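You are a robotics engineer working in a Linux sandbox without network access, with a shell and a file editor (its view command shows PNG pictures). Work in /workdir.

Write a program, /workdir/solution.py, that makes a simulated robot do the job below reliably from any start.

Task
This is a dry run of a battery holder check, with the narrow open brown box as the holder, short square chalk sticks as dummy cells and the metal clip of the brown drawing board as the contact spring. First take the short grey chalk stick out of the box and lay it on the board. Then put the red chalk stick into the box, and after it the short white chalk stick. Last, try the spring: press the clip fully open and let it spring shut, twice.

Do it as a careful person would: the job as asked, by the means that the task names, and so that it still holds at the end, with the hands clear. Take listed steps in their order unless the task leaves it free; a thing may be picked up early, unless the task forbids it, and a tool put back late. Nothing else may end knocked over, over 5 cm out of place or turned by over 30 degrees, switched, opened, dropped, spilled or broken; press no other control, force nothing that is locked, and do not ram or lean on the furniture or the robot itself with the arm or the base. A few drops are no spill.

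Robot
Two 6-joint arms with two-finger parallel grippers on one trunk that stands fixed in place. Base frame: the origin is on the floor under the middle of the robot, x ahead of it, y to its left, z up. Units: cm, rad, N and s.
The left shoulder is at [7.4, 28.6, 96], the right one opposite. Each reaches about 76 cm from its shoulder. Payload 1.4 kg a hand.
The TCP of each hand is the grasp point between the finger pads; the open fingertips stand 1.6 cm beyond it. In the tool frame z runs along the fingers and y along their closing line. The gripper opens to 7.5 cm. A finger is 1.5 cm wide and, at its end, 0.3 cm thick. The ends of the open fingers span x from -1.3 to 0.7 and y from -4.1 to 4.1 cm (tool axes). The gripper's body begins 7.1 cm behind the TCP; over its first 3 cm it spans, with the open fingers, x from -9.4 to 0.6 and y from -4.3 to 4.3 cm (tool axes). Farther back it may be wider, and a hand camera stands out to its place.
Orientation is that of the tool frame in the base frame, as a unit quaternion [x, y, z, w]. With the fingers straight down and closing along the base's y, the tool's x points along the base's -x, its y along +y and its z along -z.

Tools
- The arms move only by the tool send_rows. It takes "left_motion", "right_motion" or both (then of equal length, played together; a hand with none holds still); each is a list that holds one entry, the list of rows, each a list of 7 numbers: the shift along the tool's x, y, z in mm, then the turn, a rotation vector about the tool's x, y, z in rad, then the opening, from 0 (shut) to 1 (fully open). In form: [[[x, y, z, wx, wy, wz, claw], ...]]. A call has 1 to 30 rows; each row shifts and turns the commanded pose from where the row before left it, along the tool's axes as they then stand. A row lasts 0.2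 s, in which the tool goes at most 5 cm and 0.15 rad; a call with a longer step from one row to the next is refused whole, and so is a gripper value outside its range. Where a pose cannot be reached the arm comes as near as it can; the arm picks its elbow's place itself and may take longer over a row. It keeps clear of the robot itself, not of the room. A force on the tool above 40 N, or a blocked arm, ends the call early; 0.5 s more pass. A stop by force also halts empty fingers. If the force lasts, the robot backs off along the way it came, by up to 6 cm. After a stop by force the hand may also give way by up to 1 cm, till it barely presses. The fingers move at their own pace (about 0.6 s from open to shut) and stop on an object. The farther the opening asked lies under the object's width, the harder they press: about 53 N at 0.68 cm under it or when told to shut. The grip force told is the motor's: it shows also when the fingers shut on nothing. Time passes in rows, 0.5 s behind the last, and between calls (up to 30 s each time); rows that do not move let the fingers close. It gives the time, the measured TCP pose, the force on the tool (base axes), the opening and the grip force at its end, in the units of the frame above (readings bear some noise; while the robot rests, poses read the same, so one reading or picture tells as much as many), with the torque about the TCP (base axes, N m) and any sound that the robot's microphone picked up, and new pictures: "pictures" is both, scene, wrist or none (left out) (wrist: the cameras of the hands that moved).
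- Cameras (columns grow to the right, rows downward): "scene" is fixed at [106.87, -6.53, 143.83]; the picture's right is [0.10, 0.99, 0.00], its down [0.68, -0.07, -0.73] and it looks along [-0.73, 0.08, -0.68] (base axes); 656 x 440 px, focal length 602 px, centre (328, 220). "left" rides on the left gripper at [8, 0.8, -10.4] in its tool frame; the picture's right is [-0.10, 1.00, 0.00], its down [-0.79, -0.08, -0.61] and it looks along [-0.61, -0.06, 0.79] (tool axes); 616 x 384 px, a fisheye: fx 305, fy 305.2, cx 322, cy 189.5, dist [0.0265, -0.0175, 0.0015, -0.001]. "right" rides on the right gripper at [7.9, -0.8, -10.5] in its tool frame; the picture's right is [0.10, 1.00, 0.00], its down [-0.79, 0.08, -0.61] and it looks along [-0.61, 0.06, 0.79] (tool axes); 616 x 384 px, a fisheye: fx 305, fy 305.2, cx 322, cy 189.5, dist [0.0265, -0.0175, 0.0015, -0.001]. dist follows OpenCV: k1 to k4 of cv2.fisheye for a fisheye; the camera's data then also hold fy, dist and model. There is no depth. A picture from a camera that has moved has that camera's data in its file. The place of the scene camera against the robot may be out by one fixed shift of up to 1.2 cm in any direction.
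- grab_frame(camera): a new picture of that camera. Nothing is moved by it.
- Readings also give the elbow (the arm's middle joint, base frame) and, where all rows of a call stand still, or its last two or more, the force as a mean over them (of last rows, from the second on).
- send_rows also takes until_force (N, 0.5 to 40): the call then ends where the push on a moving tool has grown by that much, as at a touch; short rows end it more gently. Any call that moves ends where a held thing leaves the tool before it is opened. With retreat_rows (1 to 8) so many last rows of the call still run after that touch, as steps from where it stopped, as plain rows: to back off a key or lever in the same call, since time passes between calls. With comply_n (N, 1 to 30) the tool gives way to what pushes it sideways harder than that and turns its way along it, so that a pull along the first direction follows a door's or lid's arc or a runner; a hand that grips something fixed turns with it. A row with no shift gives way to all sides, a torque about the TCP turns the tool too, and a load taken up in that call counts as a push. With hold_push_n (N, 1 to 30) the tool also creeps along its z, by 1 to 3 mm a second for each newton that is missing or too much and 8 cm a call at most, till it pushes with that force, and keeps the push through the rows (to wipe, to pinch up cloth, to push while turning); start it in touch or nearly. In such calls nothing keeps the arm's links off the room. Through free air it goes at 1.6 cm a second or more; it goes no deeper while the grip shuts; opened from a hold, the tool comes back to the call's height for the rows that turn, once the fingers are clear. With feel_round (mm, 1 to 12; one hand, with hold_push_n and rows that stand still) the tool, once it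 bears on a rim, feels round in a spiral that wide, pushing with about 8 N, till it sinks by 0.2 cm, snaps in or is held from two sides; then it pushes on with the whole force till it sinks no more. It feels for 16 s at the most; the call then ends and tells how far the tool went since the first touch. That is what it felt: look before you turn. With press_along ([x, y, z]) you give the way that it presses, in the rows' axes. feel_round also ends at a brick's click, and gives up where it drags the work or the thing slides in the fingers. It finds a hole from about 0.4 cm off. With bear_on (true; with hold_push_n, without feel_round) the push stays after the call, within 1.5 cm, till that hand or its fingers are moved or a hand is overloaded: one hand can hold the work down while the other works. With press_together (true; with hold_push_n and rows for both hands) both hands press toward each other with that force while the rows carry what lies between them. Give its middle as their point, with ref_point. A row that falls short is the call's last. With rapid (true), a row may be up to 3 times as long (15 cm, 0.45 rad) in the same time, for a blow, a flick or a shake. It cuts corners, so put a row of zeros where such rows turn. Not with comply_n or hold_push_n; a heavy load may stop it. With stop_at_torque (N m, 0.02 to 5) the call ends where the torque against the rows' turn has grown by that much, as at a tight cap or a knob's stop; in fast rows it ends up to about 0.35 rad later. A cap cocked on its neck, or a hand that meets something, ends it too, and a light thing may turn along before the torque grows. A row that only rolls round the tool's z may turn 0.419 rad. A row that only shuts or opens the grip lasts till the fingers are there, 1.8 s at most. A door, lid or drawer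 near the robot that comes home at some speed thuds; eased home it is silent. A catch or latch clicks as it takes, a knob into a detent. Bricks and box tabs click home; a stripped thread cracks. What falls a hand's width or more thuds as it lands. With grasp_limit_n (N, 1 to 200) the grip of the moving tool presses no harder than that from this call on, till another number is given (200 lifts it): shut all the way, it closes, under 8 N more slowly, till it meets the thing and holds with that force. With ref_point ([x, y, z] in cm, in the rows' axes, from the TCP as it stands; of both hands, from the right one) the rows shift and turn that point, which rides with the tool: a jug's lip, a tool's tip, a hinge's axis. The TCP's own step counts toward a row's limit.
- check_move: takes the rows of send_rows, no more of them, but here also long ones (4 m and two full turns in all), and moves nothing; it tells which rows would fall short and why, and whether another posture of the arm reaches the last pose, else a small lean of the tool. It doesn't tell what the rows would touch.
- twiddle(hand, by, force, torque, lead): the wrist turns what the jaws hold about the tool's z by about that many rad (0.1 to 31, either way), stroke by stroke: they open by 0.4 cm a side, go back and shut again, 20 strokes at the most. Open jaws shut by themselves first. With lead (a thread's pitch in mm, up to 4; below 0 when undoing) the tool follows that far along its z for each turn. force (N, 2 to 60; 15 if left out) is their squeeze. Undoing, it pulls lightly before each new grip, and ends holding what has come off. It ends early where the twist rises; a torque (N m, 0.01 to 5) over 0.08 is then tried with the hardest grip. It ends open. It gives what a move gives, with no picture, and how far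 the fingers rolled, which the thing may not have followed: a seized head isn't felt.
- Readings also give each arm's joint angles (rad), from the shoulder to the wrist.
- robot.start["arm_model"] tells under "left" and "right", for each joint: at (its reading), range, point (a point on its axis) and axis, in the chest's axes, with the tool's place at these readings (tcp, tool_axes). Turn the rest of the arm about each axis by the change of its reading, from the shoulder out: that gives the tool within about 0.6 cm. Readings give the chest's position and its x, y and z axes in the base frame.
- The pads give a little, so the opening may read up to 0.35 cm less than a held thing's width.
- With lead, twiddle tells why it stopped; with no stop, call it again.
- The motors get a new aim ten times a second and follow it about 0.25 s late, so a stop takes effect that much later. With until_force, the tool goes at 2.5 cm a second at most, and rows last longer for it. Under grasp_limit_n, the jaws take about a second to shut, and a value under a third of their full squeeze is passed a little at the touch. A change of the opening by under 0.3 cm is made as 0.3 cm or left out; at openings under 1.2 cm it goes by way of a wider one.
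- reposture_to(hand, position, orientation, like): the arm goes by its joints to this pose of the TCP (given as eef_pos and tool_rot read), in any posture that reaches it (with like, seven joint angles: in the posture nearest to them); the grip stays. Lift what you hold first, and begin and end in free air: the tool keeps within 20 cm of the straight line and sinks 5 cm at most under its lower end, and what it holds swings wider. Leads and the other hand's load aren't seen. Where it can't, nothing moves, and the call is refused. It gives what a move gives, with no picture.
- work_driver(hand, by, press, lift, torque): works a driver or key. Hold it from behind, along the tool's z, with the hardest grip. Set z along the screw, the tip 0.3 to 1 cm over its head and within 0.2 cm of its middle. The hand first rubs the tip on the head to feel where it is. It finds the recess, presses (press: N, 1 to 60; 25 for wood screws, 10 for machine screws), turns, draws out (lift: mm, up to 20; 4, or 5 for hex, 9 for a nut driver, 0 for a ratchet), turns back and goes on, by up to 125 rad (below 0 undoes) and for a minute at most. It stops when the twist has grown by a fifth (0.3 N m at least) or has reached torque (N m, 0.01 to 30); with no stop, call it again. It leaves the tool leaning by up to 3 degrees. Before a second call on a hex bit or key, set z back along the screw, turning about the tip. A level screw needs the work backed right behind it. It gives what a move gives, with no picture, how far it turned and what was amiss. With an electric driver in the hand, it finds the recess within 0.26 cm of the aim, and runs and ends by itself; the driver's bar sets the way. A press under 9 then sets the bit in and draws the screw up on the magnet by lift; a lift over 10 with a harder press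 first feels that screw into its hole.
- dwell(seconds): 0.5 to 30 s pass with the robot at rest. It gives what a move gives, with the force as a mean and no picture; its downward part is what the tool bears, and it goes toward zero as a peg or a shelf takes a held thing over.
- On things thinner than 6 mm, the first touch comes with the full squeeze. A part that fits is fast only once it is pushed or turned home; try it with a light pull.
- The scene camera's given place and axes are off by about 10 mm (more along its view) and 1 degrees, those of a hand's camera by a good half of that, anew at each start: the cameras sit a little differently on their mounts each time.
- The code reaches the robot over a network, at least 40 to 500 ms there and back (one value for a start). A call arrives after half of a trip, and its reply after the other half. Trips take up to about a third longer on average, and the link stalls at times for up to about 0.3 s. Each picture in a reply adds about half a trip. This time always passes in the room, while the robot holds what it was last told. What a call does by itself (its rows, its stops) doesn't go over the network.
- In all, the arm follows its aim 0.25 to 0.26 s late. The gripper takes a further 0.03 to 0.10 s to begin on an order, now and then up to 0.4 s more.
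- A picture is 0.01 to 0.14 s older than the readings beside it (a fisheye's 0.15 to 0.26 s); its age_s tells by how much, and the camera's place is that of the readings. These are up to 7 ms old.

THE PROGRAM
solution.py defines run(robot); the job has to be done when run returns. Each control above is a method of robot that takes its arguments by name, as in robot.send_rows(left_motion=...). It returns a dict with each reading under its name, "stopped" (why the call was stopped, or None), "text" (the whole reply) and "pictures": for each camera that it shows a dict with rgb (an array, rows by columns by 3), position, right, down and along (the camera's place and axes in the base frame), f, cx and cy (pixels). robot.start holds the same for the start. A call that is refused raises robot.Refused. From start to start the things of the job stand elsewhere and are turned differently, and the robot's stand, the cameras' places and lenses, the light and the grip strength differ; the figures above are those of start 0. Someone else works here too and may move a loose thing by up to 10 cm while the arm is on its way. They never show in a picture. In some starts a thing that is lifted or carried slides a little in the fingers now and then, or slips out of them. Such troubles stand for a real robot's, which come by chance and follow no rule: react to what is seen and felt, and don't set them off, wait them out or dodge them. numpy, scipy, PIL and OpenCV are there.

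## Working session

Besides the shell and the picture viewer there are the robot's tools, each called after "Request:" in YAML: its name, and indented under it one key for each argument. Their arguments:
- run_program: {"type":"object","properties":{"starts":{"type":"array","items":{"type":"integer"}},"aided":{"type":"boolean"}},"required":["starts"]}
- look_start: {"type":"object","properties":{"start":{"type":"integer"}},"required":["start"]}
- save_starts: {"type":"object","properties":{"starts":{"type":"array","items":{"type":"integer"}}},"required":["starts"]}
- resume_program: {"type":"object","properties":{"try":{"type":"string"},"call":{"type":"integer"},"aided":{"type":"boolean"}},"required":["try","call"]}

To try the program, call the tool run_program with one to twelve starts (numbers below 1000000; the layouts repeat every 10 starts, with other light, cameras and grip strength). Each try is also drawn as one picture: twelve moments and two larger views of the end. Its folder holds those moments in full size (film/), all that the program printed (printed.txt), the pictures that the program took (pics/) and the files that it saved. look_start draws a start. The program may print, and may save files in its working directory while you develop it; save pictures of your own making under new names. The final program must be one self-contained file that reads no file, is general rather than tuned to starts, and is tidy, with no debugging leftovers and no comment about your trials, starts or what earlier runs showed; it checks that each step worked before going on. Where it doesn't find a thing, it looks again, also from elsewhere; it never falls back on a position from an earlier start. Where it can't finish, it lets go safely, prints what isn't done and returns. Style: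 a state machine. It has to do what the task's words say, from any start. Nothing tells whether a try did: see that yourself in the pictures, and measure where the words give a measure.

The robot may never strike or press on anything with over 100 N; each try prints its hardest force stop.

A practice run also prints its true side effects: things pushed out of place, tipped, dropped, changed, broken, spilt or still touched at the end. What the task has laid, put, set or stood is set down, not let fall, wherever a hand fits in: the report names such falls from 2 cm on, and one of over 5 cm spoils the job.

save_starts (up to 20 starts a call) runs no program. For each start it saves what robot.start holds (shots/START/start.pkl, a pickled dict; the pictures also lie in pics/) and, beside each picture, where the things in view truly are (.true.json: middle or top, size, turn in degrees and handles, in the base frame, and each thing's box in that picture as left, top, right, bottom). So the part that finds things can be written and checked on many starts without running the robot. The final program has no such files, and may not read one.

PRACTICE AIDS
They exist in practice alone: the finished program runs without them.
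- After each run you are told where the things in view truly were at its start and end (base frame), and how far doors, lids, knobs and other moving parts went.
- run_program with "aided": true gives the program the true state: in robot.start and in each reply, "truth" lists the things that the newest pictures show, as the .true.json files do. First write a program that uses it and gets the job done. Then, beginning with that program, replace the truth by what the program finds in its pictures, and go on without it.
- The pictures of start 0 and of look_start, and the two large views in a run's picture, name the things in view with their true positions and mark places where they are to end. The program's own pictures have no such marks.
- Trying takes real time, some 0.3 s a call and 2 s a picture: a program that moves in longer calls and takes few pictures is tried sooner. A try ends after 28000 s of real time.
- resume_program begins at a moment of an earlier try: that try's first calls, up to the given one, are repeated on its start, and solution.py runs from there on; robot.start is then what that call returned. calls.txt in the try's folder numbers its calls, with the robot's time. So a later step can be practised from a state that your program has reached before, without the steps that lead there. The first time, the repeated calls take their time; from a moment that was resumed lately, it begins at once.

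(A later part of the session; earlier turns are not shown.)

```bash
cd /workdir && cat src/a_geometry.py src/c_things.py
```

```text
"""Dry run of a battery holder check with three chalk sticks, a box and a drawing board's clip.

The arms' readings are some degrees off, so every wrist picture is matched to the grain of the
table, which calibrates the arms and cameras as the job goes on. Things are found by colour and
outline, and the fingers are steered to them by sight. Lengths are in cm, angles in rad.
"""
import itertools
from contextlib import suppress
from copy import copy
from dataclasses import dataclass, replace
from functools import cached_property

import cv2
import numpy as np
from scipy.spatial.transform import Rotation

UP = np.array([0.0, 0.0, 1.0])
FINGERS_DOWN = np.diag([-1.0, 1.0, -1.0])
TABLE_GUESS = 76.0
ROW_TIME = 0.2

# The hand, in its tool frame.
FULL_OPENING = 7.5
TIP = np.array([0.1, 0.0, 1.6])
FINGER_APEX = np.array([0.6, 0.15, 1.6])
FINGER_FRONT = 0.65
FINGER_SECTIONS = [(1.6, -0.4, 0.3), (0.65, -1.45, 0.45), (-0.9, -2.6, 0.75), (-2.6, -3.5, 1.45),
                   (-5.2, -5.1, 2.55), (-6.2, -9.4, 2.55)]  # z, rear x, thickness

# The way of working.
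SURE, LIKELY = 0.6, 0.35  # scores of a thing's match with a picture
WORK_MIDDLE, WORK_HALF_SIZE, FARTHEST = np.array([48.0, 0.0, 0.0]), 36.0, 68.0
LOW_HOVER, OVER_CLIP, HIGH_HOVER = 4.0, 5.2, 7.0  # heights of the fingertips over the table
LOOKING_RADII = (25.0, 56.0)  # how near to its shoulder and how far from it a hand goes for a look
LOOSE_OPENING = 1.25
PINCH_TRIES, PINCH_FORCE, HOLD_FORCE = 24, 1.7, 0.7
TOUCH_FORCE = 4.5
PRESS_FORCES = np.arange(8.0, 37.0, 3.0)
CALIBRATION_VIEWS = [((-5, 2, 0), 15, 0.0), ((0, -2, 0), 11, -0.9), ((3, 2, 0), 8, 0.7),
                     ((-3, 8, 0), 12, 0.3), ((0, 12, 0), 9, -0.4), ((-6, 4, 0), 17, -0.3)]  # shift, height, turn


# ---------------------------------------------------------------------------------- geometry

def turn(vector):
    """Rotation matrix of a rotation vector."""
    return cv2.Rodrigues(np.asarray(vector, float))[0]


def turn_vector(matrix):
    return cv2.Rodrigues(np.ascontiguousarray(matrix, float))[0].ravel()


def unit(angle):
    return np.array([np.cos(angle), np.sin(angle), 0.0])


def wrap(angle, period=2 * np.pi):
    return (angle + period / 2) % period - period / 2


def flat_distance(first, second):
    """The distance between two points as seen from above."""
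    return np.linalg.norm((first - second)[:2])


def ramp(value, low, high):
    return np.clip((value - low) / (high - low), 0.0, 1.0)


def skew(vectors):
    return np.cross(np.eye(3), vectors[..., None, :])


def attitude(heading, pitch=0.0, roll=0.0):
    """Tool axes that close across `heading`, pitched along that line and rolled about it."""
    return turn(heading * UP) @ turn([roll, 0, 0]) @ turn([0, -pitch, 0]) @ FINGERS_DOWN


def cuboid(length, width, height):
    return np.array(list(itertools.product((-length / 2, length / 2), (-width / 2, width / 2), (0.0, height))))


def finger_sections(opening):
    """Corners of the fingers' cross-sections in the tool frame: [finger, section, corner, xyz]."""
    return np.array([[[(x, side * (opening / 2 + y), z) for x in (rear, FINGER_FRONT) for y in (0, thickness)]
                      for z, rear, thickness in FINGER_SECTIONS] for side in (-1, 1)])


class Kinematics:
    """One arm's joint model, in the base frame."""

    MIN_ELBOW = 0.6
    JOINT_MARGIN = 0.05

    def __init__(self, start, side):
        model = start["arm_model"][side]
        chest, origin = np.array(start["chest axes"], float).T, np.array(start["chest position"], float)
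        self.joints = [i for i, axis in enumerate(model["axis"]) if np.any(axis)]
        self.rest = np.array(model["at"])[self.joints]
        self.low, self.high = (np.array(model["range"])[self.joints] + [self.JOINT_MARGIN, -self.JOINT_MARGIN]).T
        self.low[2] = self.MIN_ELBOW
        self.points = np.array(model["point"])[self.joints] @ chest.T + origin
        self.axes = np.array(model["axis"])[self.joints] @ chest.T
        self.axes /= np.linalg.norm(self.axes, axis=1, keepdims=True)
        self.tcp = chest @ model["tcp"] + origin
        self.tool = nearest_rotation(chest @ np.array(model["tool_axes"]).T)

    def chain(self, q):
        """TCP, tool axes, and each joint's axis and point."""
        rotation, shift, axes, points = np.eye(3), np.zeros(3), [], []
        for axis, point, angle in zip(self.axes, self.points, q - self.rest):
            axes.append(rotation @ axis)
            points.append(rotation @ point + shift)
            rotation = rotation @ turn(axis * angle)
            shift = points[-1] - rotation @ point
        return rotation @ self.tcp + shift, rotation @ self.tool, np.array(axes), np.array(points)

    def forward(self, q):
        return self.chain(q)[:2]

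    def inverse(self, tcp, tool, q, offsets):
        """Joint readings that bring the tool to a pose, given the readings' offsets; None if out of reach."""
        last = np.inf
        for _ in range(40):
            at, rotation, axes, points = self.chain(q + offsets)
            error = np.r_[tcp - at, 20 * turn_vector(tool @ rotation.T)]
            size = np.linalg.norm(error)
            if size < 0.01:
                return q
            if abs(last - size) < 0.01 * size:
                break
            last = size
            jacobian = np.vstack([np.cross(axes, at - points).T, 20 * axes.T])
            step = np.linalg.solve(jacobian.T @ jacobian + 0.05 * np.eye(6), jacobian.T @ error)
            q = np.clip(q + step * min(1.0, 0.6 / np.abs(step).max()), self.low, self.high)
        return None

    def bearing(self, point):
        return np.arctan2(point[1] - self.points[0, 1], point[0] - self.points[0, 0])

    def radius(self, point):
        return flat_distance(point, self.points[0])


def nearest_rotation(matrix):
    u, _, vt = np.linalg.svd(matrix)
    return u @ vt


# ------------------------------------------------------------------------------------ things

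@dataclass(frozen=True)
class Kind:
    name: str
    colour: str
    length: float
    width: float
    height: float
    slack: float = 0.4  # how far its outline may be off and still count as a match


STICK_SIDE = 0.63
GREY = Kind("grey stick", "grey", 4.7, STICK_SIDE, STICK_SIDE)
RED = Kind("red stick", "red", 6.5, STICK_SIDE, STICK_SIDE)
WHITE = Kind("white stick", "white", 5.6, STICK_SIDE, STICK_SIDE)
STICKS = (GREY, RED, WHITE)
BOX = Kind("box", "brown", 15.0, 5.0, 1.8, slack=0.6)
BOARD = Kind("board", "brown", 35.0, 25.0, 0.4, slack=1.0)
BOX_WALL = 0.15
HOMES = {GREY: BOARD, RED: BOX, WHITE: BOX}

# The clip, in the board's frame.
CLIP_PARTS = [(14.5, 0.0, 5.0, 9.0, 1.9), (16.7, 0.0, 1.8, 5.8, 3.3)]  # x, y, length, width, height: jaw and tail
CLIP_TOUCH = (17.25, 0.0, 3.25)
CLIP_STROKE = (0.62, 1.25)  # how far the tail's edge goes outward and down
JAW_WIDTH, JAW_SHUT, JAW_RISE = 9.0, 1.3, 1.15


@dataclass(frozen=True, eq=False)
class Thing:
    """A block that lies flat, with the middle of its underside at `foot` and its length along `yaw`."""

    kind: Kind
    foot: np.ndarray
    yaw: float
    score: float = 0.0
    seen: float = 0.0
    scale: float = 1.0
    shaded: bool = False  # whether only its top shows its colour
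    pinned: bool = False  # whether both a side and an end of it were seen

    def world(self, local):
        return self.foot + np.asarray(local) @ turn(self.yaw * UP).T

    def local(self, points):
        return (points - self.foot) @ turn(self.yaw * UP)

    def at_height(self, z):
        return replace(self, foot=np.r_[self.foot[:2], z])

    def corners(self):
        return self.world(self.scale * cuboid(self.kind.length, self.kind.width, self.kind.height))

    def inset(self, points):
        """How far inside the footprint the points lie; negative outside."""
        return ([self.kind.length / 2, self.kind.width / 2] - np.abs(self.local(points)[..., :2])).min(-1)

    def gap(self, points):
        """Distance from the block of the nearest of the points; negative if one is inside or under it."""
        local = self.local(points)
        beyond = np.c_[np.abs(local[:, :2]) - [self.kind.length / 2, self.kind.width / 2],
                       local[:, 2] - self.kind.height]
        return (np.linalg.norm(np.maximum(beyond, 0), axis=1) + np.minimum(beyond.max(1), 0)).min()

    def part(self, x, y, length, width, height):
        return Thing(Kind("part", "", length, width, height), self.world([x, y, 0]), self.yaw)


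def outline(view, thing):
    """Points around a thing's coloured outline as the view sees it, all at one height, with outward normals."""
    corners = thing.corners()[1::2] if thing.shaded else thing.corners()
    level = (corners[:, 2].min() + corners[:, 2].max()) / 2
    flat = view.place + (corners - view.place) * ((view.place[2] - level) / (view.place[2] - corners[:, 2:]))
    hull = flat[cv2.convexHull(np.float32(flat[:, :2]), returnPoints=False).ravel()]
    edges = np.roll(hull, -1, axis=0) - hull
    lengths = np.linalg.norm(edges, axis=1)
    points, normals = [], []
    for start, edge, length in zip(hull, edges, lengths):
        if length > 0.015 * lengths.sum():
            count = max(5, int(120 * length / lengths.sum()))
            points.append(start + np.linspace(0.12, 0.88, count)[:, None] * edge)
            normals.append(np.tile(np.cross(edge, UP) / length, (count, 1)))
    return np.vstack(points), np.vstack(normals)


def hidden(view, thing, points, neighbour):
    """Which points of an outline may be lost: the board's at its clip, the box's at the board, a stick's at a wall."""
    if thing.kind is BOARD:
        return np.abs(thing.local(points)[:, 1]) < JAW_WIDTH / 2 + 1
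    if neighbour is None:
        return np.zeros(len(points), bool)
    top = neighbour.foot[2] + neighbour.kind.height
    inset = neighbour.inset(points + (view.place - points) * ((top - points[:, 2:]) / (view.place[2] - points[:, 2:])))
    if thing.kind is BOX:
        return inset > -1.5
    return np.where(neighbour.inset(points) > -0.3, inset < 0.35, inset > -0.2)


def fit(view, thing, reach, neighbour=None, free_scale=False):
    """Moves a thing till its outline lies on the edges of its colour, and scores the match."""
    colour = view.colours[thing.kind.colour]
    band = 0.25 if thing.kind.width < 1 else 0.4
    cell = band / 6
    for span in np.maximum(reach * np.array([1, 1, 0.5, 0.3, 0.2]), 0.3):
        points, normals = outline(view, thing)
        steps = cell * np.arange(-round(span / cell) - 6, round(span / cell) + 7)
        value, shown = view.sample(points[:, None] + steps[:, None] * normals[:, None], colour, view.shown)
        drop = cv2.filter2D(value, -1, np.float32([[1, 2, 3, 4, 5, 6, 0, -6, -5, -4, -3, -2, -1]]) / 21)
        drop = (drop * (cv2.erode(shown, np.ones((1, 13))) > 0.99) * (1 - 0.25 * (steps / span) ** 2))[:, 6:-6]
        offset = steps[6:-6][drop.argmax(1)]
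        used = (drop.max(1) > 0.22) & ~hidden(view, thing, points, neighbour)
        arms = points - thing.foot
        rows = np.c_[normals[:, :2], np.cross(arms, normals)[:, 2], (arms * normals).sum(1) * free_scale][used]
        change = np.zeros(4)
        for tolerance in span * np.array([2, 0.6, 0.3, 0.2]):
            weighted = rows.T / (1 + ((offset[used] - rows @ change) / tolerance) ** 2)
            change = np.linalg.solve(weighted @ rows + np.diag([0.3, 0.3, 1, 1]), weighted @ offset[used])
        thing = replace(thing, foot=thing.foot + [*change[:2], 0], yaw=thing.yaw + change[2],
                        scale=thing.scale * (1 + change[3]))
    return scored(view, thing, neighbour)


def scored(view, thing, neighbour=None):
    """The thing with how much of its outline the view shows, and how well its four sides match there."""
    points, normals = outline(view, thing)
    steps = np.maximum(thing.kind.slack * np.array([-2, -1, 1]), -thing.kind.width / 2)
    value, shown = view.sample(points[:, None] + steps[:, None] * normals[:, None],
                               view.colours[thing.kind.colour], view.shown)
    known = (shown.min(1) > 0.99) & ~hidden(view, thing, points, neighbour)
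    sides = np.round((np.arctan2(normals[:, 1], normals[:, 0]) - thing.yaw) / (np.pi / 2)) % 4
    contrast = value[:, :2].max(1) - value[:, 2]
    shown_sides = [side for side in range(4) if np.sum(known & (sides == side)) > 2]
    matches = [contrast[known & (sides == side)].mean() for side in shown_sides] or [0.0]
    return replace(thing, score=0.6 * np.mean(matches) + 0.4 * min(matches), seen=known.mean(),
                   pinned=len({side % 2 for side in shown_sides}) == 2)


def candidates(view, kind, middle, half_size, table_z, count=4):
    """The places in a square of the table that look most like the kind of thing."""
    cell, ring = (0.2, 0.6) if kind.width < 1 else (kind.length / 35, kind.length / 10)
    grid = flat_grid(middle, half_size, cell, table_z + kind.height / 2)
    value, shown = view.sample(grid, view.colours[kind.colour], view.shown)
    signed = (2 * value - 1) * shown
    size = int((np.hypot(kind.length, kind.width) / 2 + 2 * ring) / cell)
    stencil = np.stack(np.meshgrid(*[cell * np.arange(-size, size + 1)] * 2, [0], indexing="ij"), -1)[:, :, 0]
    yaws, scores = np.linspace(0, np.pi, 30, endpoint=False), []
    for yaw in yaws:
        inset = Thing(kind, np.zeros(3), yaw).inset(stencil)
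        inside, around = inset >= 0, (inset < -ring / 2) & (inset > -1.5 * ring)
        kernel = np.float32(inside / inside.sum() - around / around.sum())
        scores.append(cv2.filter2D(signed, -1, kernel, borderType=cv2.BORDER_CONSTANT))
    best, best_yaw = np.max(scores, axis=0), yaws[np.argmax(scores, axis=0)]
    for _ in range(count):
        at = np.unravel_index(best.argmax(), best.shape)
        if best[at] > 0.6:
            yield Thing(kind, np.r_[grid[at][:2], table_z], best_yaw[at])
        best[np.linalg.norm(grid - grid[at], axis=-1) < kind.length / 2] = 0


def board_grid(board, along, across, height):
    return board.world(np.stack(np.meshgrid(along, across, [height], indexing="ij"), -1)[:, :, 0])


def facing_clip(view, board):
    """The board, turned so that its yaw points to the end that shows more metal."""
    def metal(turned):
        return view.sample(board_grid(turned, np.arange(12.5, 16, 0.5), np.arange(-3, 3.5), 1.0),
                           view.colours["metal"])[0].mean()

    return max((board, replace(board, yaw=wrap(board.yaw + np.pi))), key=metal)


def jaw_height(view, board):
    """How high the clip's jaw stands over the table, from how wide it looks to a camera above it."""
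    cell = 0.04
    grid = board_grid(board, np.arange(10.0, 16.0, 0.1), np.arange(-8.0, 8.0, cell), JAW_SHUT)
    metal, = view.sample(grid, view.colours["metal"] * view.shown)
    width = max(np.sort((metal > 0.5).sum(1))[-3:].mean() * cell, cell)
    camera = view.place[2] - board.foot[2]
    return camera - (camera - JAW_SHUT) * JAW_WIDTH / width
```

```bash
cd /workdir && cat src/b_views.py; cat dev/debug.py dev/inject.py tmp/rollx.py dev/p3.py
```

```text
# ---------------------------------------------------------------------------------- pictures

class View:
    """A picture with its camera model and the best estimate of where it was taken from."""

    FISHEYE_RIM = 1.04

    def __init__(self, picture, side=None, q=None, opening=None):
        self.rgb, self.side, self.q, self.opening = picture["rgb"], side, q, opening
        self.focal = np.array([picture["f"], picture.get("fy", picture["f"])])
        self.centre = np.array([picture["cx"], picture["cy"]]) - 0.5
        self.distortion = picture["dist"] if picture.get("model") == "fisheye" else None
        self.told_place = np.array(picture["position"], float)
        self.told_axes = nearest_rotation(np.array([picture["right"], picture["down"], picture["along"]]).T)
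        self.place, self.axes = self.told_place, self.told_axes
        self.tcp = self.tool = None
        self.own = np.zeros(6)  # shift and turn of this picture that the arm's model does not explain
        self.shown = np.ones(self.rgb.shape[:2], np.float32)

    def project(self, points):
        local = (points - self.place) @ self.axes
        if self.distortion is None:
            scale = 1 / np.maximum(local[..., 2], 1e-3)
        else:
            off_axis = np.maximum(np.hypot(local[..., 0], local[..., 1]), 1e-9)
            angle = np.arctan2(off_axis, local[..., 2])
            bent = angle * np.polyval([*self.distortion[::-1], 1.0], np.minimum(angle, self.FISHEYE_RIM) ** 2)
            scale = bent / off_axis
        return self.centre + self.focal * local[..., :2] * scale[..., None]

    def sample(self, points, *images):
        """Values of the images at a 2-d array of points; zero outside the picture."""
        pixels = self.project(points).astype(np.float32)
        return [cv2.remap(image, pixels, None, cv2.INTER_LINEAR) for image in images]

    def with_hand_at(self, tool):
        """The same picture and mask, as if the fingertips stood at the origin with these tool axes."""
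        view, rotation = copy(self), tool @ self.tool.T
        view.place, view.axes = rotation @ (self.place - self.tcp - self.tool @ TIP), rotation @ self.axes
        return view

    def mask_hand(self):
        """Marks what the fingers, the hand's body and the fisheye's dark rim cover."""
        self.shown[:] = 0
        cv2.circle(self.shown, np.int32(self.centre), int(self.FISHEYE_RIM * self.focal[0]), 1, -1)
        parts = [finger[i:i + 2].reshape(-1, 3) for finger in finger_sections(self.opening) for i in range(5)]
        parts += [cuboid(10.0, 1.0, 3.5) + [-4.3, y, -9.3] for y in np.arange(-5.0, 5.5)]
        for part in parts:
            self.mask(self.tcp + part @ self.tool.T)

    def mask(self, corners):
        hull = cv2.convexHull(np.int32(np.round(self.project(corners))))
        cv2.fillConvexPoly(self.shown, hull, 0)
        cv2.polylines(self.shown, [hull], True, 0, 5)

    def balanced(self):
        """The picture's red, green and blue, smoothed and freed of the cast that its neutral parts show."""
        rgb = cv2.GaussianBlur(self.rgb.astype(np.float32), (0, 0), 0.7) + 6
        lit = rgb[(rgb[..., 1] > 70) & (rgb.max(2) < 250)]
        tints, cast = np.log(lit / lit[:, 1:2]), np.float32([0.03, 0.0, -0.05])
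        for width in (0.25, 0.12):
            neutral = np.abs(tints - cast).sum(1) < width
            if neutral.sum() > 500:
                cast = np.median(tints[neutral], axis=0)
        return cv2.split(rgb * np.exp(-cast))

    @cached_property
    def colours(self):
        """How well each pixel fits each kind of surface, from 0 to 1."""
        r, g, b = self.balanced()
        redness, yellowness = np.log(r / g), np.log(g / b)
        sure = (yellowness > 0.85) & (redness < 0.47) & (r > 70)
        table_r, table_gb = (np.median(r[sure]), np.median((g - b)[sure])) if sure.sum() > 500 else (185.0, 110.0)
        red = ramp(redness, 0.41, 0.58) * (1 - ramp(g / table_r, 0.47, 0.62))
        plain = 1 - ramp(redness + yellowness, 0.14, 0.32)
        glare = np.maximum(ramp(r / table_r, 0.8, 0.92), ramp((g - b) / table_gb, 0.33, 0.48))
        wood, light = (1 - red) * (1 - plain), b / table_r
        return {"table": wood * np.maximum(ramp(yellowness, 0.55, 0.85), glare),
                "brown": wood * (1 - ramp(yellowness, 0.4, 1.1)) * (1 - glare),
                "red": red,
                "metal": plain,
                "white": plain * ramp(light, 0.54, 0.75),
                "grey": plain * ramp(light, 0.16, 0.27) * (1 - ramp(light, 0.92, 1.08))}

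    def grain(self, grid):
        """The table's fine pattern on a grid of points, and where it can be trusted."""
        green, table, shown = self.sample(grid, self.rgb[..., 1].astype(np.float32), self.colours["table"], self.shown)
        cm_per_pixel = ((grid - self.place) ** 2).sum(-1) / (self.place[2] - grid[..., 2]) / self.focal[0]
        good = cv2.erode(np.float32((table > 0.5) & (shown > 0.99) & (cm_per_pixel < 0.32)), np.ones((5, 5)))
        level = np.log(green + 10) * good
        fine, coarse = (cv2.GaussianBlur(level, (0, 0), s) / (cv2.GaussianBlur(good, (0, 0), s) + 1e-6)
                        for s in (1.2, 6))
        return np.clip(fine - coarse, -0.1, 0.1) * good, good


def peak_offset(scores):
    """Sub-pixel offset of a correlation's peak from its middle, and its sharpness; None if there is no clear one."""
    i, j = np.unravel_index(scores.argmax(), scores.shape)
    if scores[i, j] < 0.55 or min(i, j) == 0 or max(i, j) == len(scores) - 1:
        return None
    near = scores[i - 1:i + 2, j - 1:j + 2].astype(float)
    slope = np.array([near[2, 1] - near[0, 1], near[1, 2] - near[1, 0]]) / 2
    twist = (near[2, 2] + near[0, 0] - near[2, 0] - near[0, 2]) / 4
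    bend = -np.array([[np.diff(near[:, 1], 2)[0], twist], [twist, np.diff(near[1], 2)[0]]])
    if np.linalg.eigvalsh(bend)[0] < 1e-4:
        return None
    offset = np.array([i, j]) - len(scores) // 2 + np.clip(np.linalg.solve(bend, slope), -1, 1)
    return offset, np.linalg.cholesky(bend / (1.05 - near[1, 1])).T


def match_grain(first, second, table_z, reach):
    """Patches of table seen in both views: their rays in each camera's frame, and their weights."""
    cell, half = 0.1, 20
    grid = flat_grid(first.place + 10 * first.axes[:, 2], 24, cell, table_z)
    (one, one_good), (two, two_good) = first.grain(grid), second.grain(grid)
    wide = half + int(reach / cell)
    found = []
    for i, j in itertools.product(range(wide, len(grid) - wide, half), repeat=2):
        patch = np.s_[i - half:i + half, j - half:j + half]
        if min(one_good[patch].mean(), two_good[patch].mean()) > 0.8:
            around = two[i - wide:i + wide, j - wide:j + wide]
            peak = peak_offset(cv2.matchTemplate(around, one[patch], cv2.TM_CCOEFF_NORMED))
            if peak:
                found.append((grid[i, j], grid[i, j] + cell * np.r_[peak[0], 0], peak[1] * 3 / cell))
    if len(found) < 8:
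        return None
    here, there, weights = map(np.array, zip(*found))
    return (here - first.place) @ first.axes, (there - second.place) @ second.axes, weights


def flat_grid(centre, half_size, cell, z):
    steps = np.arange(-half_size, half_size, cell)
    return np.stack(np.meshgrid(centre[0] + steps, centre[1] + steps, [z], indexing="ij"), -1)[:, :, 0]


def fingertip_pixels(views):
    """The two open fingers' apexes, from pictures in which only the background changes; None if unclear."""
    view = views[-1]
    brightest = np.max([cv2.GaussianBlur(v.rgb[..., 0].astype(np.float32), (0, 0), 0.6) for v in views], axis=0)
    expected, apexes = view.project(view.tcp + apex_points(view.opening) @ view.tool.T), []
    for x, y in np.int32(expected):
        window = brightest[y - 50:y + 50, x - 50:x + 50]
        finger, background = np.percentile(window, 3), np.median(window[:25])
        _, labels, stats, _ = cv2.connectedComponentsWithStats(np.uint8(window < 0.6 * finger + 0.4 * background))
        if background < 1.5 * finger + 15 or len(stats) < 2:
            return None
        rows, columns = np.nonzero(labels == 1 + stats[1:, cv2.CC_STAT_AREA].argmax())
        top = rows.min()
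        column = columns[rows < top + 3].mean()
        pointed = np.sum(rows == top + 3) < 12 and 7 < np.sum(rows == top + 12) < 20
        if top == 0 or abs(column - 50) > 36 or not pointed:
            return None
        apexes.append([x - 50 + column, y - 50 + top - 0.5])
    span, expected_span = complex(*np.diff(apexes, axis=0)[0]), complex(*np.diff(expected, axis=0)[0])
    size, tilt = abs(span / expected_span), np.angle(span / expected_span)
    return np.array(apexes) if abs(size - 1) < 0.15 and abs(tilt) < 0.05 else None


def apex_points(opening):
    return (FINGER_APEX + [0, opening / 2, 0]) * [[1, -1, 1], [1, 1, 1]]


class Survey:
    """Bundle adjustment of both arms' offsets, the cameras' places and the table's height."""

    ARM_SPREAD = [0.02, 0.03, 0.04, 0.06, 0.06, 0.05] + [0.7] * 3 + [0.012] * 3 + [2.0] * 3
    WRIST_SPREAD = [0.1] * 3 + [0.004] * 3
    SCENE_SPREAD = [1.5] * 3 + [0.025] * 3
    SLOTS = {"left": 1, "right": 16}
    SHARED = 31

    def __init__(self, kinematics):
        self.kinematics, self.scene = kinematics, None
        self.views, self.matches, self.fingertips = [], {}, {}
        self.shared = np.zeros(self.SHARED)  # the table's height, then each arm's fifteen numbers
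        self.scene_height = None

    @property
    def table_z(self):
        return TABLE_GUESS + self.shared[0]

    def arm(self, side):
        """Joint offsets, the shift and turn of the camera on its mount, and the shift of the whole arm."""
        return np.split(self.shared[self.SLOTS[side]:self.SLOTS[side] + 15], [6, 9, 12])

    def begin(self, scene):
        self.scene, self.views = scene, [scene]

    def knows(self, side):
        """Whether the fingertips were seen and three of the hand's pictures are tied to others."""
        return side in self.fingertips and len({view for view, _ in self.matches if view.side == side}) >= 3

    def take_scale(self):
        """Fixes the scene camera's height over the table by how large it sees the board."""
        for guess in candidates(self.scene, BOARD, WORK_MIDDLE, WORK_HALF_SIZE + BOARD.length / 2, self.table_z, 1):
            board = fit(self.scene, fit(self.scene, guess, 1.5), 1.5, free_scale=True)
            if board.score > SURE:
                self.scene_height = (self.scene.place[2] - self.table_z) / board.scale
                self.adjust()

    def scene_view(self, picture):
        view = View(picture)
        view.place, view.axes = self.scene.place, self.scene.axes
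        return view

    def add(self, view):
        """Ties a wrist picture to the scene picture and to its neighbours."""
        apart = [(np.linalg.norm(other.place - view.place), i) for i, other in enumerate(self.views) if other.side]
        partners = [self.scene] + [self.views[i] for distance, i in sorted(apart) if 2 < distance < 25][:2]
        known = sum(other.side == view.side for other, _ in self.matches)
        self.views.append(view)
        for reach in (9.0, 1.5, 0.5) if known < 4 else (2.0, 0.5):
            for other in partners:
                self.matches.pop((view, other), None)
                match = match_grain(view, other, self.table_z, reach)
                if match:
                    self.matches[view, other] = match
            misfits = self.adjust()
        for other in partners:
            if misfits.get((view, other), 0) > 1.5:
                del self.matches[view, other]
                self.adjust()
        self.find_fingertips(view.side)
        if known < 12:
            self.take_scale()
        view.mask_hand()

    def find_fingertips(self, side):
        """Fixes the camera's place on the hand by where it sees the fingertips."""
        views = [view for view in self.views if view.side == side and view.opening > FULL_OPENING - 0.1]
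        if views[-1:] == self.views[-1:] and (len(views) < 6 or side not in self.fingertips):
            pixels = fingertip_pixels(views)
            if pixels is not None:
                self.fingertips[side] = views[-1], pixels
                self.adjust()

    def pose(self, view):
        """Updates a view's pose. Returns the derivative of its shift and turn by the shared numbers."""
        derivative = np.zeros((6, self.SHARED))
        place, axes = view.told_place, view.told_axes
        if view.side:
            offsets, shift, twist, arm_shift = self.arm(view.side)
            read_tcp, read_tool = self.kinematics[view.side].forward(view.q)
            tcp, tool, joint_axes, joint_points = self.kinematics[view.side].chain(view.q + offsets)
            place = tcp + tool @ (read_tool.T @ (place - read_tcp) + shift)
            axes = tool @ turn(twist) @ read_tool.T @ axes
            slot = self.SLOTS[view.side]
            derivative[:, slot:slot + 6] = np.vstack([np.cross(joint_axes, place - joint_points).T, joint_axes.T])
            derivative[:, slot + 6:slot + 12] = np.kron(np.eye(2), tool)
            derivative[:3, slot + 12:slot + 15] = np.eye(3)
            place, tcp = place + arm_shift, tcp + arm_shift
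            view.tcp, view.tool = place + view.own[:3] + turn(view.own[3:]) @ (tcp - place), turn(view.own[3:]) @ tool
        view.place, view.axes = place + view.own[:3], turn(view.own[3:]) @ axes
        return derivative

    def adjust(self):
        """Robust Gauss-Newton steps over all that was seen. Returns each pair of views' typical misfit."""
        spread = np.concatenate([[2.0], self.ARM_SPREAD * 2]
                                + [self.WRIST_SPREAD if view.side else self.SCENE_SPREAD for view in self.views])
        columns = {view: self.SHARED + 6 * i + np.arange(6) for i, view in enumerate(self.views)}
        misfits = {}
        for tolerance in (12, 5, 2, 1.2, 1.2):
            derivatives = {view: self.pose(view) for view in self.views}
            terms = list(self.anchors())
            for pair, (*rays, weights) in self.matches.items():
                gap, jacobian = self.table_gap(pair, rays, derivatives)
                gap = np.einsum("nij,nj->ni", weights, gap)
                size = np.linalg.norm(gap, axis=1)
                misfits[pair], trust = np.median(size), 1 / np.hypot(1, size / tolerance)
                jacobian = (weights @ jacobian * trust[:, None, None]).reshape(2 * len(gap), -1)
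                terms.append((np.r_[:self.SHARED, columns[pair[0]], columns[pair[1]]],
                              (gap * trust[:, None]).ravel(), jacobian))
            values = np.concatenate([self.shared] + [view.own for view in self.views])
            normal, gradient = np.diag(spread ** -2), values / spread ** 2
            for used, residual, jacobian in terms:
                normal[np.ix_(used, used)] += jacobian.T @ jacobian
                gradient[used] += jacobian.T @ residual
            values = values - np.linalg.solve(normal, gradient)
            self.shared = values[:self.SHARED]
            for view in self.views:
                view.own = values[columns[view]]
        for view in self.views:
            self.pose(view)
        return misfits

    def table_gap(self, pair, rays, derivatives):
        """How far apart matched rays meet the table, with the derivative by the shared and both views' numbers."""
        gap, shared, own = 0, 0, []
        for view, local, sign in zip(pair, rays, (1, -1)):
            ray = local @ view.axes.T
            slope, drop = ray / ray[:, 2:], self.table_z - view.place[2]
            gap = gap + sign * (view.place + slope * drop)[:, :2]
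            by_shift = sign * (np.eye(3) - slope[:, :, None] * UP)[:, :2]
            own.append(np.concatenate([by_shift, -by_shift @ skew(slope * drop)], axis=2))
            shared = shared + own[-1] @ derivatives[view]
            shared[:, :, 0] += sign * slope[:, :2]
        return gap, np.concatenate([shared] + own, axis=2)

    def anchors(self):
        """The board's size, the hands' read places and the fingertips' pixels, as (columns, residual, derivative)."""
        for view in self.views[1:]:
            spread, kinematics = 1.5, self.kinematics[view.side]
            offsets, *_, arm_shift = self.arm(view.side)
            tcp, _, axes, points = kinematics.chain(view.q + offsets)
            residual = tcp + arm_shift - kinematics.forward(view.q)[0]
            jacobian = np.c_[np.cross(axes, tcp - points).T, np.eye(3)]
            yield self.SLOTS[view.side] + np.r_[:6, 12:15], residual / spread, jacobian / spread
        if self.scene_height:
            spread = 0.3
            residual = self.scene.place[2] - self.table_z - self.scene_height
            yield [0, self.SHARED + 2], np.array([residual]) / spread, np.array([[-1.0, 1.0]]) / spread
        for side, (view, pixels) in self.fingertips.items():
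            spread, step = 0.7, 1e-3
            tips = view.tcp + apex_points(view.opening) @ view.tool.T
            seen = view.project(tips)
            motions = [np.tile(axis, (2, 1)) for axis in view.tool.T]
            motions += [np.cross(axis, tips - view.place) for axis in view.tool.T]
            jacobian = np.array([(view.project(tips - step * motion) - seen).ravel() / step for motion in motions]).T
            yield self.SLOTS[side] + np.arange(6, 12), (seen - pixels).ravel() / spread, jacobian / spread




# ---- development only
import pickle, time
np.set_printoptions(precision=2,suppress=True,linewidth=220)
OUT=open('out.txt','w'); VIEWS=[]
NAMES={'willow charcoal box':BOX,'grey pastel stick':GREY,'sanguine pastel stick':RED,'white pastel stick':WHITE,'drawing board':BOARD}
def say(*a): print(*a,file=OUT,flush=True)
def show(t): return '%s %.1f %.1f y%.0f s%.2f v%.2f'%(t.kind.name[:4],t.foot[0],t.foot[1],np.degrees(t.yaw),t.score,t.seen)
def DEBUG(tag,*a):
    if tag=='look':
        view,job=a; S=job.survey
        say('  look#%d t%.0f'%(len(VIEWS),job.arm.reply['time_s']),job.arm.tip-[0,0,S.table_z],'err',job.arm.tip-job.arm.stance.tip,'m',[len(m[2]) for k,m in S.matches.items() if k[0] is view],'tz %.2f'%S.table_z,'|',' | '.join(show(t) for t in job.bench.things.values()))
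        tr=[t for t in job.arm.reply.get('truth',[]) if t['name'] in NAMES and 'centre' in t]
        if tr: say('      true:',' | '.join('%s %s y%s t%s'%(t['name'][:4],t['centre'],t['yaw'],t.get('tilt')) for t in tr))
        VIEWS.append(dict(pic=job.arm.reply['pictures'][view.side],side=view.side,q=view.q,opening=view.opening,place=view.place,axes=view.axes,tcp=view.tcp,tool=view.tool,table_z=S.table_z,things={t.kind.name:(t.foot,t.yaw,t.score) for t in job.bench.things.values()},truth=tr,held=job.bench.held and job.bench.held.name))
    else: say('  ',tag,*[show(x) if isinstance(x,Thing) else np.round(x,2) for x in a])
STATE=['']
def _wrap(name):
    f=getattr(Job,name)
    def g(self):
        STATE[0]=name; a=self.arm; say(name,self.kind and self.kind.name,'t%.0f'%a.reply['time_s'],'tip',a.tip-[0,0,self.survey.table_z],'w',a.opening,a.squeeze,'hpr',np.degrees([a.stance.heading,a.stance.pitch,a.stance.roll]),'F',a.reply[a.side+'_force'])
        try: return f(self)
        except Exception as e: say('  !!',repr(e)); raise
    g.__name__=name; setattr(Job,name,g)
for _n in "begin choose_step recover finish give_up find_stick align_with_stick grasp lift carry set_down check_laid review find_clip press_clip release_clip".split(): _wrap(_n)
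SENDS=[]
_send=Arm.send
def send(self,aims,**o):
    try: _send(self,aims,**o)
    finally:
        r=self.reply; SENDS.append(dict(side=self.side,t=r['time_s'],aim=self.aim,q=self.q,F=r[self.side+'_force'],M=r[self.side+'_wrist_torque'],w=self.opening,sq=self.squeeze,tip=self.tip-[0,0,self.survey.table_z],off=self.offsets.copy(),stopped=r['stopped'],text=r['text'],state=STATE[0],truth=[t for t in r.get('truth',[]) if 'clip' in t['name'] or t['name'] in NAMES]))
Arm.send=send
_run=run
def run(robot):
    try: _run(robot)
    finally: pickle.dump(VIEWS,open('views.pkl','wb')); pickle.dump(SENDS,open('sends.pkl','wb'))

# ---- development only: made-up troubles to exercise the recovery
MODE='%MODE%'
RNG=[None]; DONE=set()
def _once(key):
    if key in DONE: return False
    DONE.add(key); return True
def _shift(job,kinds,lo=4,hi=10):
    d=RNG[0].uniform(lo,hi)*unit(RNG[0].uniform(0,6.283))
    if BOX in kinds or BOARD in kinds: d[0]=-abs(d[0]) if job.bench.things[kinds[0]].foot[0]+abs(d[0])>64 else d[0]
    for k in kinds:
        if k in job.bench.things: t=job.bench.things[k]; job.bench.things[k]=replace(t,foot=t.foot+d)
    say('  ## shifted',[k.name for k in kinds],d); print('## shifted',[k.name for k in kinds],d[:2])
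_co=Job.carry_over
def carry_over(self,stance):
    if 'slip' in MODE and STATE[0]=='carry' and _once(('slip',self.kind)):
        share=RNG[0].uniform(0.1,1.0); a=self.arm.here
        mid=Stance(a.tip+share*(stance.tip-a.tip),a.heading+share*(stance.heading-a.heading),a.pitch+share*(stance.pitch-a.pitch),a.roll+share*(stance.roll-a.roll))
        _co(self,mid); claw=self.arm.claw
        self.arm.set_opening(LOOSE_OPENING); self.arm.set_opening(claw)
        say('  ## dropped at',share,self.arm.tip); print('## dropped',self.kind.name,round(share,2),self.arm.tip)
        raise Setback('left the tool')
    _co(self,stance)
Job.carry_over=carry_over
def _before(name,action):
    f=getattr(Job,name)
    def g(self):
        action(self); return f(self)
    g.__name__=name; setattr(Job,name,g)
def _b(job):
    if RNG[0] is None: RNG[0]=np.random.default_rng(int(job.robot.start['pictures']['scene']['rgb'].sum()))
_before('begin',_b)
if 'move' in MODE:
    _before('align_with_stick',lambda j:_once(('a',j.kind)) and _shift(j,[BOX,GREY] if j.kind is GREY else [j.kind]))
    _before('carry',lambda j:_once(('c',j.kind)) and _shift(j,[BOARD] if j.kind is GREY else [BOX,RED] if j.kind is WHITE else [BOX]))
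    _before('find_clip',lambda j:_once('f') and _shift(j,[BOARD,GREY]))

N=[0]
def DEBUG(*a): pass
def run(robot):
    job=Job(robot); job.begin(); arm=job.arm
    so=Arm.set_opening
    def set_opening(self,o):
        l=self.opening; so(self,o)
        N[0]+=o<0.99
        if 'crash' in self.reply['text'] or self.squeeze>15: print(' EVENT',l,o,self.opening,self.squeeze,end='')
    Arm.set_opening=set_opening
    for kind in (RED,WHITE):
      job.kind=kind
      for roll in (0.0,0.06,0.12,-0.12,0.24,-0.3,0.36,0.42):
        try: job.inspect(kind)
        except Setback: break
        g=plan_grip(arm,job.bench,job.known(kind)); st=replace(g.stance,roll=roll).resting_on(job.survey.table_z,2.0)
        if arm.solve(st.moved(4*UP)) is None: continue
        arm.travel(st.moved(4*UP),job.survey.table_z+7,opening=2.0); job.look()
        arm.touch_down(st); arm.let_up()
        print('\n',kind.name,roll,end='')
        for k in range(12):
            N[0]=0; arm.pinch(); print(' %d:%.2f/%.1f'%(N[0],arm.opening,arm.squeeze),end='')
        arm.rise(job.survey.table_z+2.5,speed=4.0); print(' | up %.2f/%.1f'%(arm.opening,arm.squeeze),end='')
        arm.touch_down(st); arm.let_up(); arm.set_opening(1.3); arm.rise(job.survey.table_z+6)
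exec(open('/workdir/dev/replay.py').read())
import os,re
for run in sorted(glob.glob('runs/04[2-4]*')+glob.glob('runs/03[78]*')):
    if not os.path.exists(run+'/sends.pkl'): continue
    S=pickle.load(open(run+'/sends.pkl','rb')); prev=None; groups=[]; cur=None
    for s in S:
        if s.get('state')!='grasp': prev=None; cur=None; continue
        if prev is not None and prev['w']>1.0 and s['w']<0.95:
            if cur is None: cur=[]; groups.append(cur)
            cur.append((s['w'],s['sq']))
        prev=s
    print(run[5:],' | '.join('%d:%.2f/%.1f'%(len(g),g[-1][0],g[-1][1]) for g in groups))
```

```bash
cd /workdir && ls runs | tail -12; for d in runs/055*; do echo $d; cat $d/printed.txt | cut -c1-260; done; cat dev/replay.py dev/brief.sh dev/log.sh
```

```text
045_start221
046_start221
047_start221
048_start221
049_start221
050_start221
051_start221
052_start221
053_start221
054_start221
055_start221
055_start228
runs/055_start221

 red stick 0.0 5:0.65/2.7 4:0.65/2.5 4:0.65/2.7 4:0.65/2.7 4:0.65/1.9 6:0.65/2.9 7:0.65/2.7 4:0.65/2.9 4:0.65/3.2 6:0.65/2.5 6:0.65/2.4 12:0.65/2.5 | up 0.65/2.2
 red stick 0.06 12:0.63/3.2 11:0.65/1.8 6:0.65/2.7 12:0.63/3.6 22:0.65/2.0 6:0.65/3.5 9:0.65/3.4 12:0.65/3.5 24:0.77/0.0 12:0.65/2.8 4:0.65/2.0 12:0.65/1.6 | up 0.65/1.2
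 red stick 0.12 24:0.66/0.1 24:0.70/0.1 8:0.65/1.5 17:0.65/1.6 13:0.65/1.7 22:0.65/1.8 18:0.65/2.0 8:0.65/1.5 17:0.65/2.2 11:0.65/1.7 7:0.65/2.0 5:0.65/1.8 | up 0.65/2.1
 red stick -0.12 13:0.65/1.7 11:0.65/1.3 18:0.65/1.9 22:0.65/1.1 6:0.65/1.8 22:0.65/2.2 8:0.65/1.8 24:0.65/1.4 24:0.70/0.1 15:0.65/1.4 15:0.65/1.7 22:0.65/1.1 | up 0.65/1.3
 red stick 0.24 1:0.66/3.3 2:0.70/2.7 7:0.70/2.7 6:0.70/2.1 7:0.70/3.1 4:0.71/1.8 1:0.68/3.6 3:0.70/2.6 6:0.71/1.6 1:0.68/4.0 3:0.70/2.6 5:0.68/3.1 | up 0.68/3.1
 red stick -0.3 1:0.70/3.0 5:0.70/3.5 4:0.70/2.6 5:0.70/2.4 6:0.70/2.9 5:0.70/2.4 5:0.71/2.3 1:0.68/4.2 4:0.70/3.8 3:0.71/1.8 1:0.70/3.0 5:0.70/3.0 | up 0.70/3.3
 red stick 0.36 1:0.70/5.6 4:0.73/2.3 1:0.71/3.5 1:0.70/4.5 1:0.70/5.2 5:0.71/2.8 1:0.70/3.8 3:0.70/4.5 4:0.73/2.4Traceback (most recent call last):
  File "<frozen runpy>", line 203, in _run_module_as_main
  File "<frozen runpy>", line 88, in _run_code
  File "solution.py", line 1476, in run
    N[0]=0; arm.pinch(); print(' %d:%.2f/%.1f'%(N[0],arm.opening,arm.squeeze),end='')
            ~~~~~~~~~^^
  File "solution.py", line 861, in pinch
    self.set_opening(middle + wrap(2 * self.opening - middle, 0.2) + 0.055)
    ~~~~~~~~~~~~~~~~^^^^^^^^^^^^^^^^^^^^^^^^^^^^^^^^^^^^^^^^^^^^^^^^^^^^^^^
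  File "solution.py", line 1461, in set_opening
    l=self.opening; so(self,o)
                    ~~^^^^^^^^
  File "solution.py", line 850, in set_opening
    self.send([self.aim])
    ~~~~~~~~~^^^^^^^^^^^^
  File "solution.py", line 805, in send
    raise Setback(self.reply["stopped"])
<run_path>.Setback: stopped in row 1 (right hand): the held thing left the tool; the commanded pose is now the measured one
runs/055_start228

 red stick 0.0 1:0.62/4.7 3:0.62/1.9 2:0.62/3.9 4:0.62/2.8 4:0.62/2.5 7:0.62/5.1 5:0.62/2.1 6:0.62/2.8 4:0.66/1.6 2:0.62/3.1 4:0.62/2.9 4:0.62/2.7 | up 0.62/2.1
 red stick 0.06 8:0.62/2.3 11:0.62/3.1 5:0.62/2.3 16:0.66/1.3 2:0.62/3.3 5:0.62/3.3 18:0.62/2.0 12:0.62/2.0 6:0.62/2.1 14:0.62/3.5 4:0.62/2.0 21:0.62/2.2 | up 0.62/2.0
 red stick -0.12 7:0.66/1.9 24:0.74/0.1 24:0.86/0.0 16:0.62/2.2 19:0.62/1.8 16:0.62/1.7 24:0.70/0.0 10:0.62/2.0 16:0.62/1.5 7:0.62/1.6 23:0.62/1.7 19:0.62/2.2 | up 0.62/1.6
 red stick -0.3 1:0.70/2.2 1:0.66/3.7 8:0.66/3.6 5:0.66/3.2 3:0.70/2.2 1:0.70/3.9 3:0.70/2.1 1:0.66/3.5 3:0.70/2.2 1:0.66/3.9 3:0.70/2.5 6:0.70/1.8 | up 0.70/0.1
 white stick 0.0 4:0.62/3.5 9:0.62/1.6 2:0.62/3.5 4:0.62/5.5 5:0.62/3.4 4:0.62/3.1 4:0.62/4.3 7:0.62/2.9 7:0.62/5.0 5:0.62/3.1 4:0.62/1.9 2:0.62/4.0 | up 0.62/3.1
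 white stick 0.06 21:0.62/2.0 7:0.62/2.0 2:0.62/3.5 24:0.62/1.6 17:0.62/1.9 8:0.62/3.4 9:0.62/1.4 2:0.62/3.3 5:0.62/3.8 9:0.62/2.1 2:0.62/3.4 8:0.62/2.8 | up 0.62/3.3
 white stick 0.12 22:0.62/1.8 13:0.62/2.5 24:0.78/0.0 7:0.62/1.7 24:0.82/0.1 24:0.82/0.1 16:0.62/2.1 19:0.62/2.7 24:0.70/0.1 5:0.62/2.0 24:0.82/0.0 17:0.62/1.3 | up 0.62/1.8
 white stick -0.12 19:0.66/1.2 24:0.74/0.0 16:0.62/1.3 24:0.70/0.1 22:0.62/1.8 24:0.70/0.1 22:0.62/1.5 16:0.62/1.2 24:0.66/0.2 22:0.62/2.3 10:0.62/1.4 24:0.78/0.0 | up 0.78/0.1
 white stick 0.24 1:0.66/3.3 2:0.70/2.1 5:0.70/1.7 1:0.66/3.3 7:0.70/1.5 1:0.66/3.4 3:0.70/2.3 7:0.70/1.6 2:0.70/1.7Traceback (most recent call last):
  File "<frozen runpy>", line 203, in _run_module_as_main
  File "<frozen runpy>", line 88, in _run_code
  File "solution.py", line 1476, in run
    N[0]=0; arm.pinch(); print(' %d:%.2f/%.1f'%(N[0],arm.opening,arm.squeeze),end='')
            ~~~~~~~~~^^
  File "solution.py", line 861, in pinch
    self.set_opening(middle + wrap(2 * self.opening - middle, 0.2) + 0.055)
    ~~~~~~~~~~~~~~~~^^^^^^^^^^^^^^^^^^^^^^^^^^^^^^^^^^^^^^^^^^^^^^^^^^^^^^^
  File "solution.py", line 1461, in set_opening
    l=self.opening; so(self,o)
                    ~~^^^^^^^^
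  File "solution.py", line 850, in set_opening
    self.send([self.aim])
    ~~~~~~~~~^^^^^^^^^^^^
  File "solution.py", line 805, in send
    raise Setback(self.reply["stopped"])
<run_path>.Setback: stopped in row 1 (right hand): the held thing left the tool; the commanded pose is now the measured one
import pickle,sys,glob,numpy as np,cv2
src=''.join(open(f'/workdir/src/{n}.py').read()+'\n\n' for n in ('a_geometry','b_views','c_things','d_arm','e_bench'))
exec(src)
DEBUG=lambda *a:None
np.set_printoptions(precision=2,suppress=True,linewidth=220)
KINDS={k.name:k for k in (GREY,RED,WHITE,BOX,BOARD)}
def show(t): return '%s %.2f %.2f y%.0f s%.2f v%.2f'%(t.kind.name[:4],t.foot[0],t.foot[1],np.degrees(t.yaw),t.score,t.seen)
class FS:
    pass
START=pickle.load(open('/workdir/shots/0/start.pkl','rb'))
KIN={s:Kinematics(START,s) for s in ('left','right')}
def load(run):
    return pickle.load(open(glob.glob(f'/workdir/runs/{run}*/views.pkl')[0],'rb'))
def mk(d):
    v=View(d['pic'],d['side'],d['q'],d['opening']); v.place,v.axes,v.tcp,v.tool=d['place'],d['axes'],d['tcp'],d['tool']; v.mask_hand()
    S=FS(); S.table_z=d['table_z']; S.kinematics=KIN
    b=Bench(S); b.things={KINDS[n]:Thing(KINDS[n],f,y,s) for n,(f,y,s) in d['things'].items()}
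    return v,b
def sends(run):
    return pickle.load(open(glob.glob(f'/workdir/runs/{run}*/sends.pkl')[0],'rb'))
import json
from PIL import Image
NM={'willow charcoal box':BOX,'grey pastel stick':GREY,'sanguine pastel stick':RED,'white pastel stick':WHITE}
def scene_pic(run,i=1):
    f=sorted(glob.glob(f'/workdir/runs/{run}*/pics/*_scene.png'))[i]; d=json.load(open(f[:-3]+'json')); d['rgb']=np.array(Image.open(f).convert('RGB'))
    if 'f' not in d: print(d.keys())
    return d
#!/bin/bash
# the telling lines of runs: brief.sh RUN
for d in /workdir/runs/$1*; do echo "== $(basename $d)"; grep -v "true:" $d/out.txt | sed -e 's/ stick//' -e 's/  */ /g' -e 's/\[ /[/g' -e 's/ \]/]/g' | grep "${2:-!!}" | cut -c1-${3:-130}; done
#!/bin/bash
# compact view of a run's log: log.sh RUN [first,last] [width]
grep -v "true:" /workdir/runs/$1*/out.txt | sed -e 's/ stick//' -e 's/  */ /g' -e 's/\[ /[/g' -e 's/ \]/]/g' -e 's/ F \[.*//' -e 's/ m \[[^]]*\]//' | cut -c1-${3:-150} | sed -n "${2:-1,400}p"
```

```bash
cd /workdir && grep -l grasp_limit runs/*/calls.txt | head -30; ls dev tmp | head -120; ls *.md 2>/dev/null
```

```text
dev:
ba.py
base.py
brief.sh
build.sh
cam.py
debug.py
e1.py
e2.py
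gt.py
h1.py
inject.py
kin.py
log.sh
p1.py
p2.py
p3.py
p4.py
p5.py
p6.py
p7.py
replay.py
sheet.py
steps.py
t1.py
t10.py
t11.py
t12.py
t13.py
t14.py
t15.py
t2.py
t3.py
t4.py
t5.py
t6.py
t7.py
t8.py
t9.py
v1.py
v2.py
v3.py
v4.py
v5.py
v6.py
v7.py
v8.py
w1.py
w2.py
w3.py
w4.py
x3.py
x4.py
x5.py
x6.py
x7.py
xbase.py

tmp:
W.npy
X.npy
a.png
b.png
boxes.png
clips.png
f.png
f2.png
inj.py
pen.py
pinch.npy
ref.png
rollx.py
scene_a.png
scene_b.png
scene_c.png
solution_v43_debug.py
t.py
t2.py
wr.png
```

```bash
cd /workdir && ls runs | tr '\n' ' '; grep -l grasp_limit dev/*.py tmp/*.py; head -20 runs/00[1-4]*/calls.txt | cut -c1-200 | head -60
```

```text
002_start0 003_start0 003_start1 003_start2 004_start0 005_start0 006_start0 006_start3 007_start0 008_start0 009_start0 010_start0 011_start0 012_start0 013_start0 014_start0 015_start0 016_start0 017_start0 018_start0 019_start0 020_start0 021_start0 022_start0 023_start0 024_start0 025_start0 026_start0 027_start0 028_start0 029_start0 030_start1 030_start3 030_start4 031_start3 032_start3 033_start3 034_start2 034_start4 034_start8 035_start5 035_start6 035_start7 035_start9 036_start15 036_start16 036_start17 036_start19 037_start20 037_start21 037_start22 037_start23 037_start24 037_start28 038_start30 038_start31 038_start32 038_start33 038_start45 038_start46 038_start47 038_start59 042_start106 042_start114 042_start116 042_start117 042_start120 042_start128 042_start132 042_start142 042_start143 042_start154 042_start31 042_start33 043_start143 043_start200 043_start201 043_start202 043_start203 043_start204 043_start205 043_start206 043_start207 043_start208 043_start209 043_start213 044_start220 044_start221 044_start222 044_start223 044_start224 044_start225 044_start227 044_start228 045_start221 046_start221 047_start221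 048_start221 049_start221 050_start221 051_start221 052_start221 053_start221 054_start221 055_start221 055_start228 dev/x5.py
==> runs/002_start0/calls.txt <==
1 2.7 s send_rows
2 5.2 s send_rows
3 6.9 s send_rows
4 8.1 s send_rows
5 9.5 s send_rows
6 11.5 s send_rows
7 13.3 s send_rows
8 15.3 s send_rows
9 16.3 s send_rows
10 17.3 s send_rows
11 18.3 s send_rows
12 19.4 s send_rows
13 20.4 s send_rows
14 21.5 s send_rows
15 22.5 s send_rows
16 23.5 s send_rows
17 24.5 s send_rows
18 25.5 s send_rows
19 26.6 s send_rows
20 27.6 s send_rows

==> runs/003_start0/calls.txt <==
1 3.1 s send_rows
2 5.7 s send_rows
3 8.9 s send_rows
4 10.6 s send_rows
5 12.4 s send_rows
6 14.0 s send_rows
7 15.6 s send_rows
8 17.1 s send_rows
9 18.7 s send_rows
10 20.2 s send_rows
11 21.9 s send_rows
12 23.4 s send_rows
13 25.0 s send_rows
14 26.6 s send_rows
15 28.2 s send_rows
16 29.8 s send_rows
17 32.1 s send_rows
18 34.5 s send_rows
19 37.8 s send_rows
20 40.4 s send_rows

==> runs/003_start1/calls.txt <==
1 3.0 s send_rows
2 4.3 s send_rows
3 7.4 s send_rows
4 8.9 s send_rows
5 10.4 s send_rows
6 11.7 s send_rows
7 13.1 s send_rows
8 14.4 s send_rows
9 15.7 s send_rows
10 17.1 s send_rows
11 18.4 s send_rows
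12 19.7 s send_rows
13 21.0 s send_rows
14 22.3 s send_rows
15 23.6 s send_rows
```

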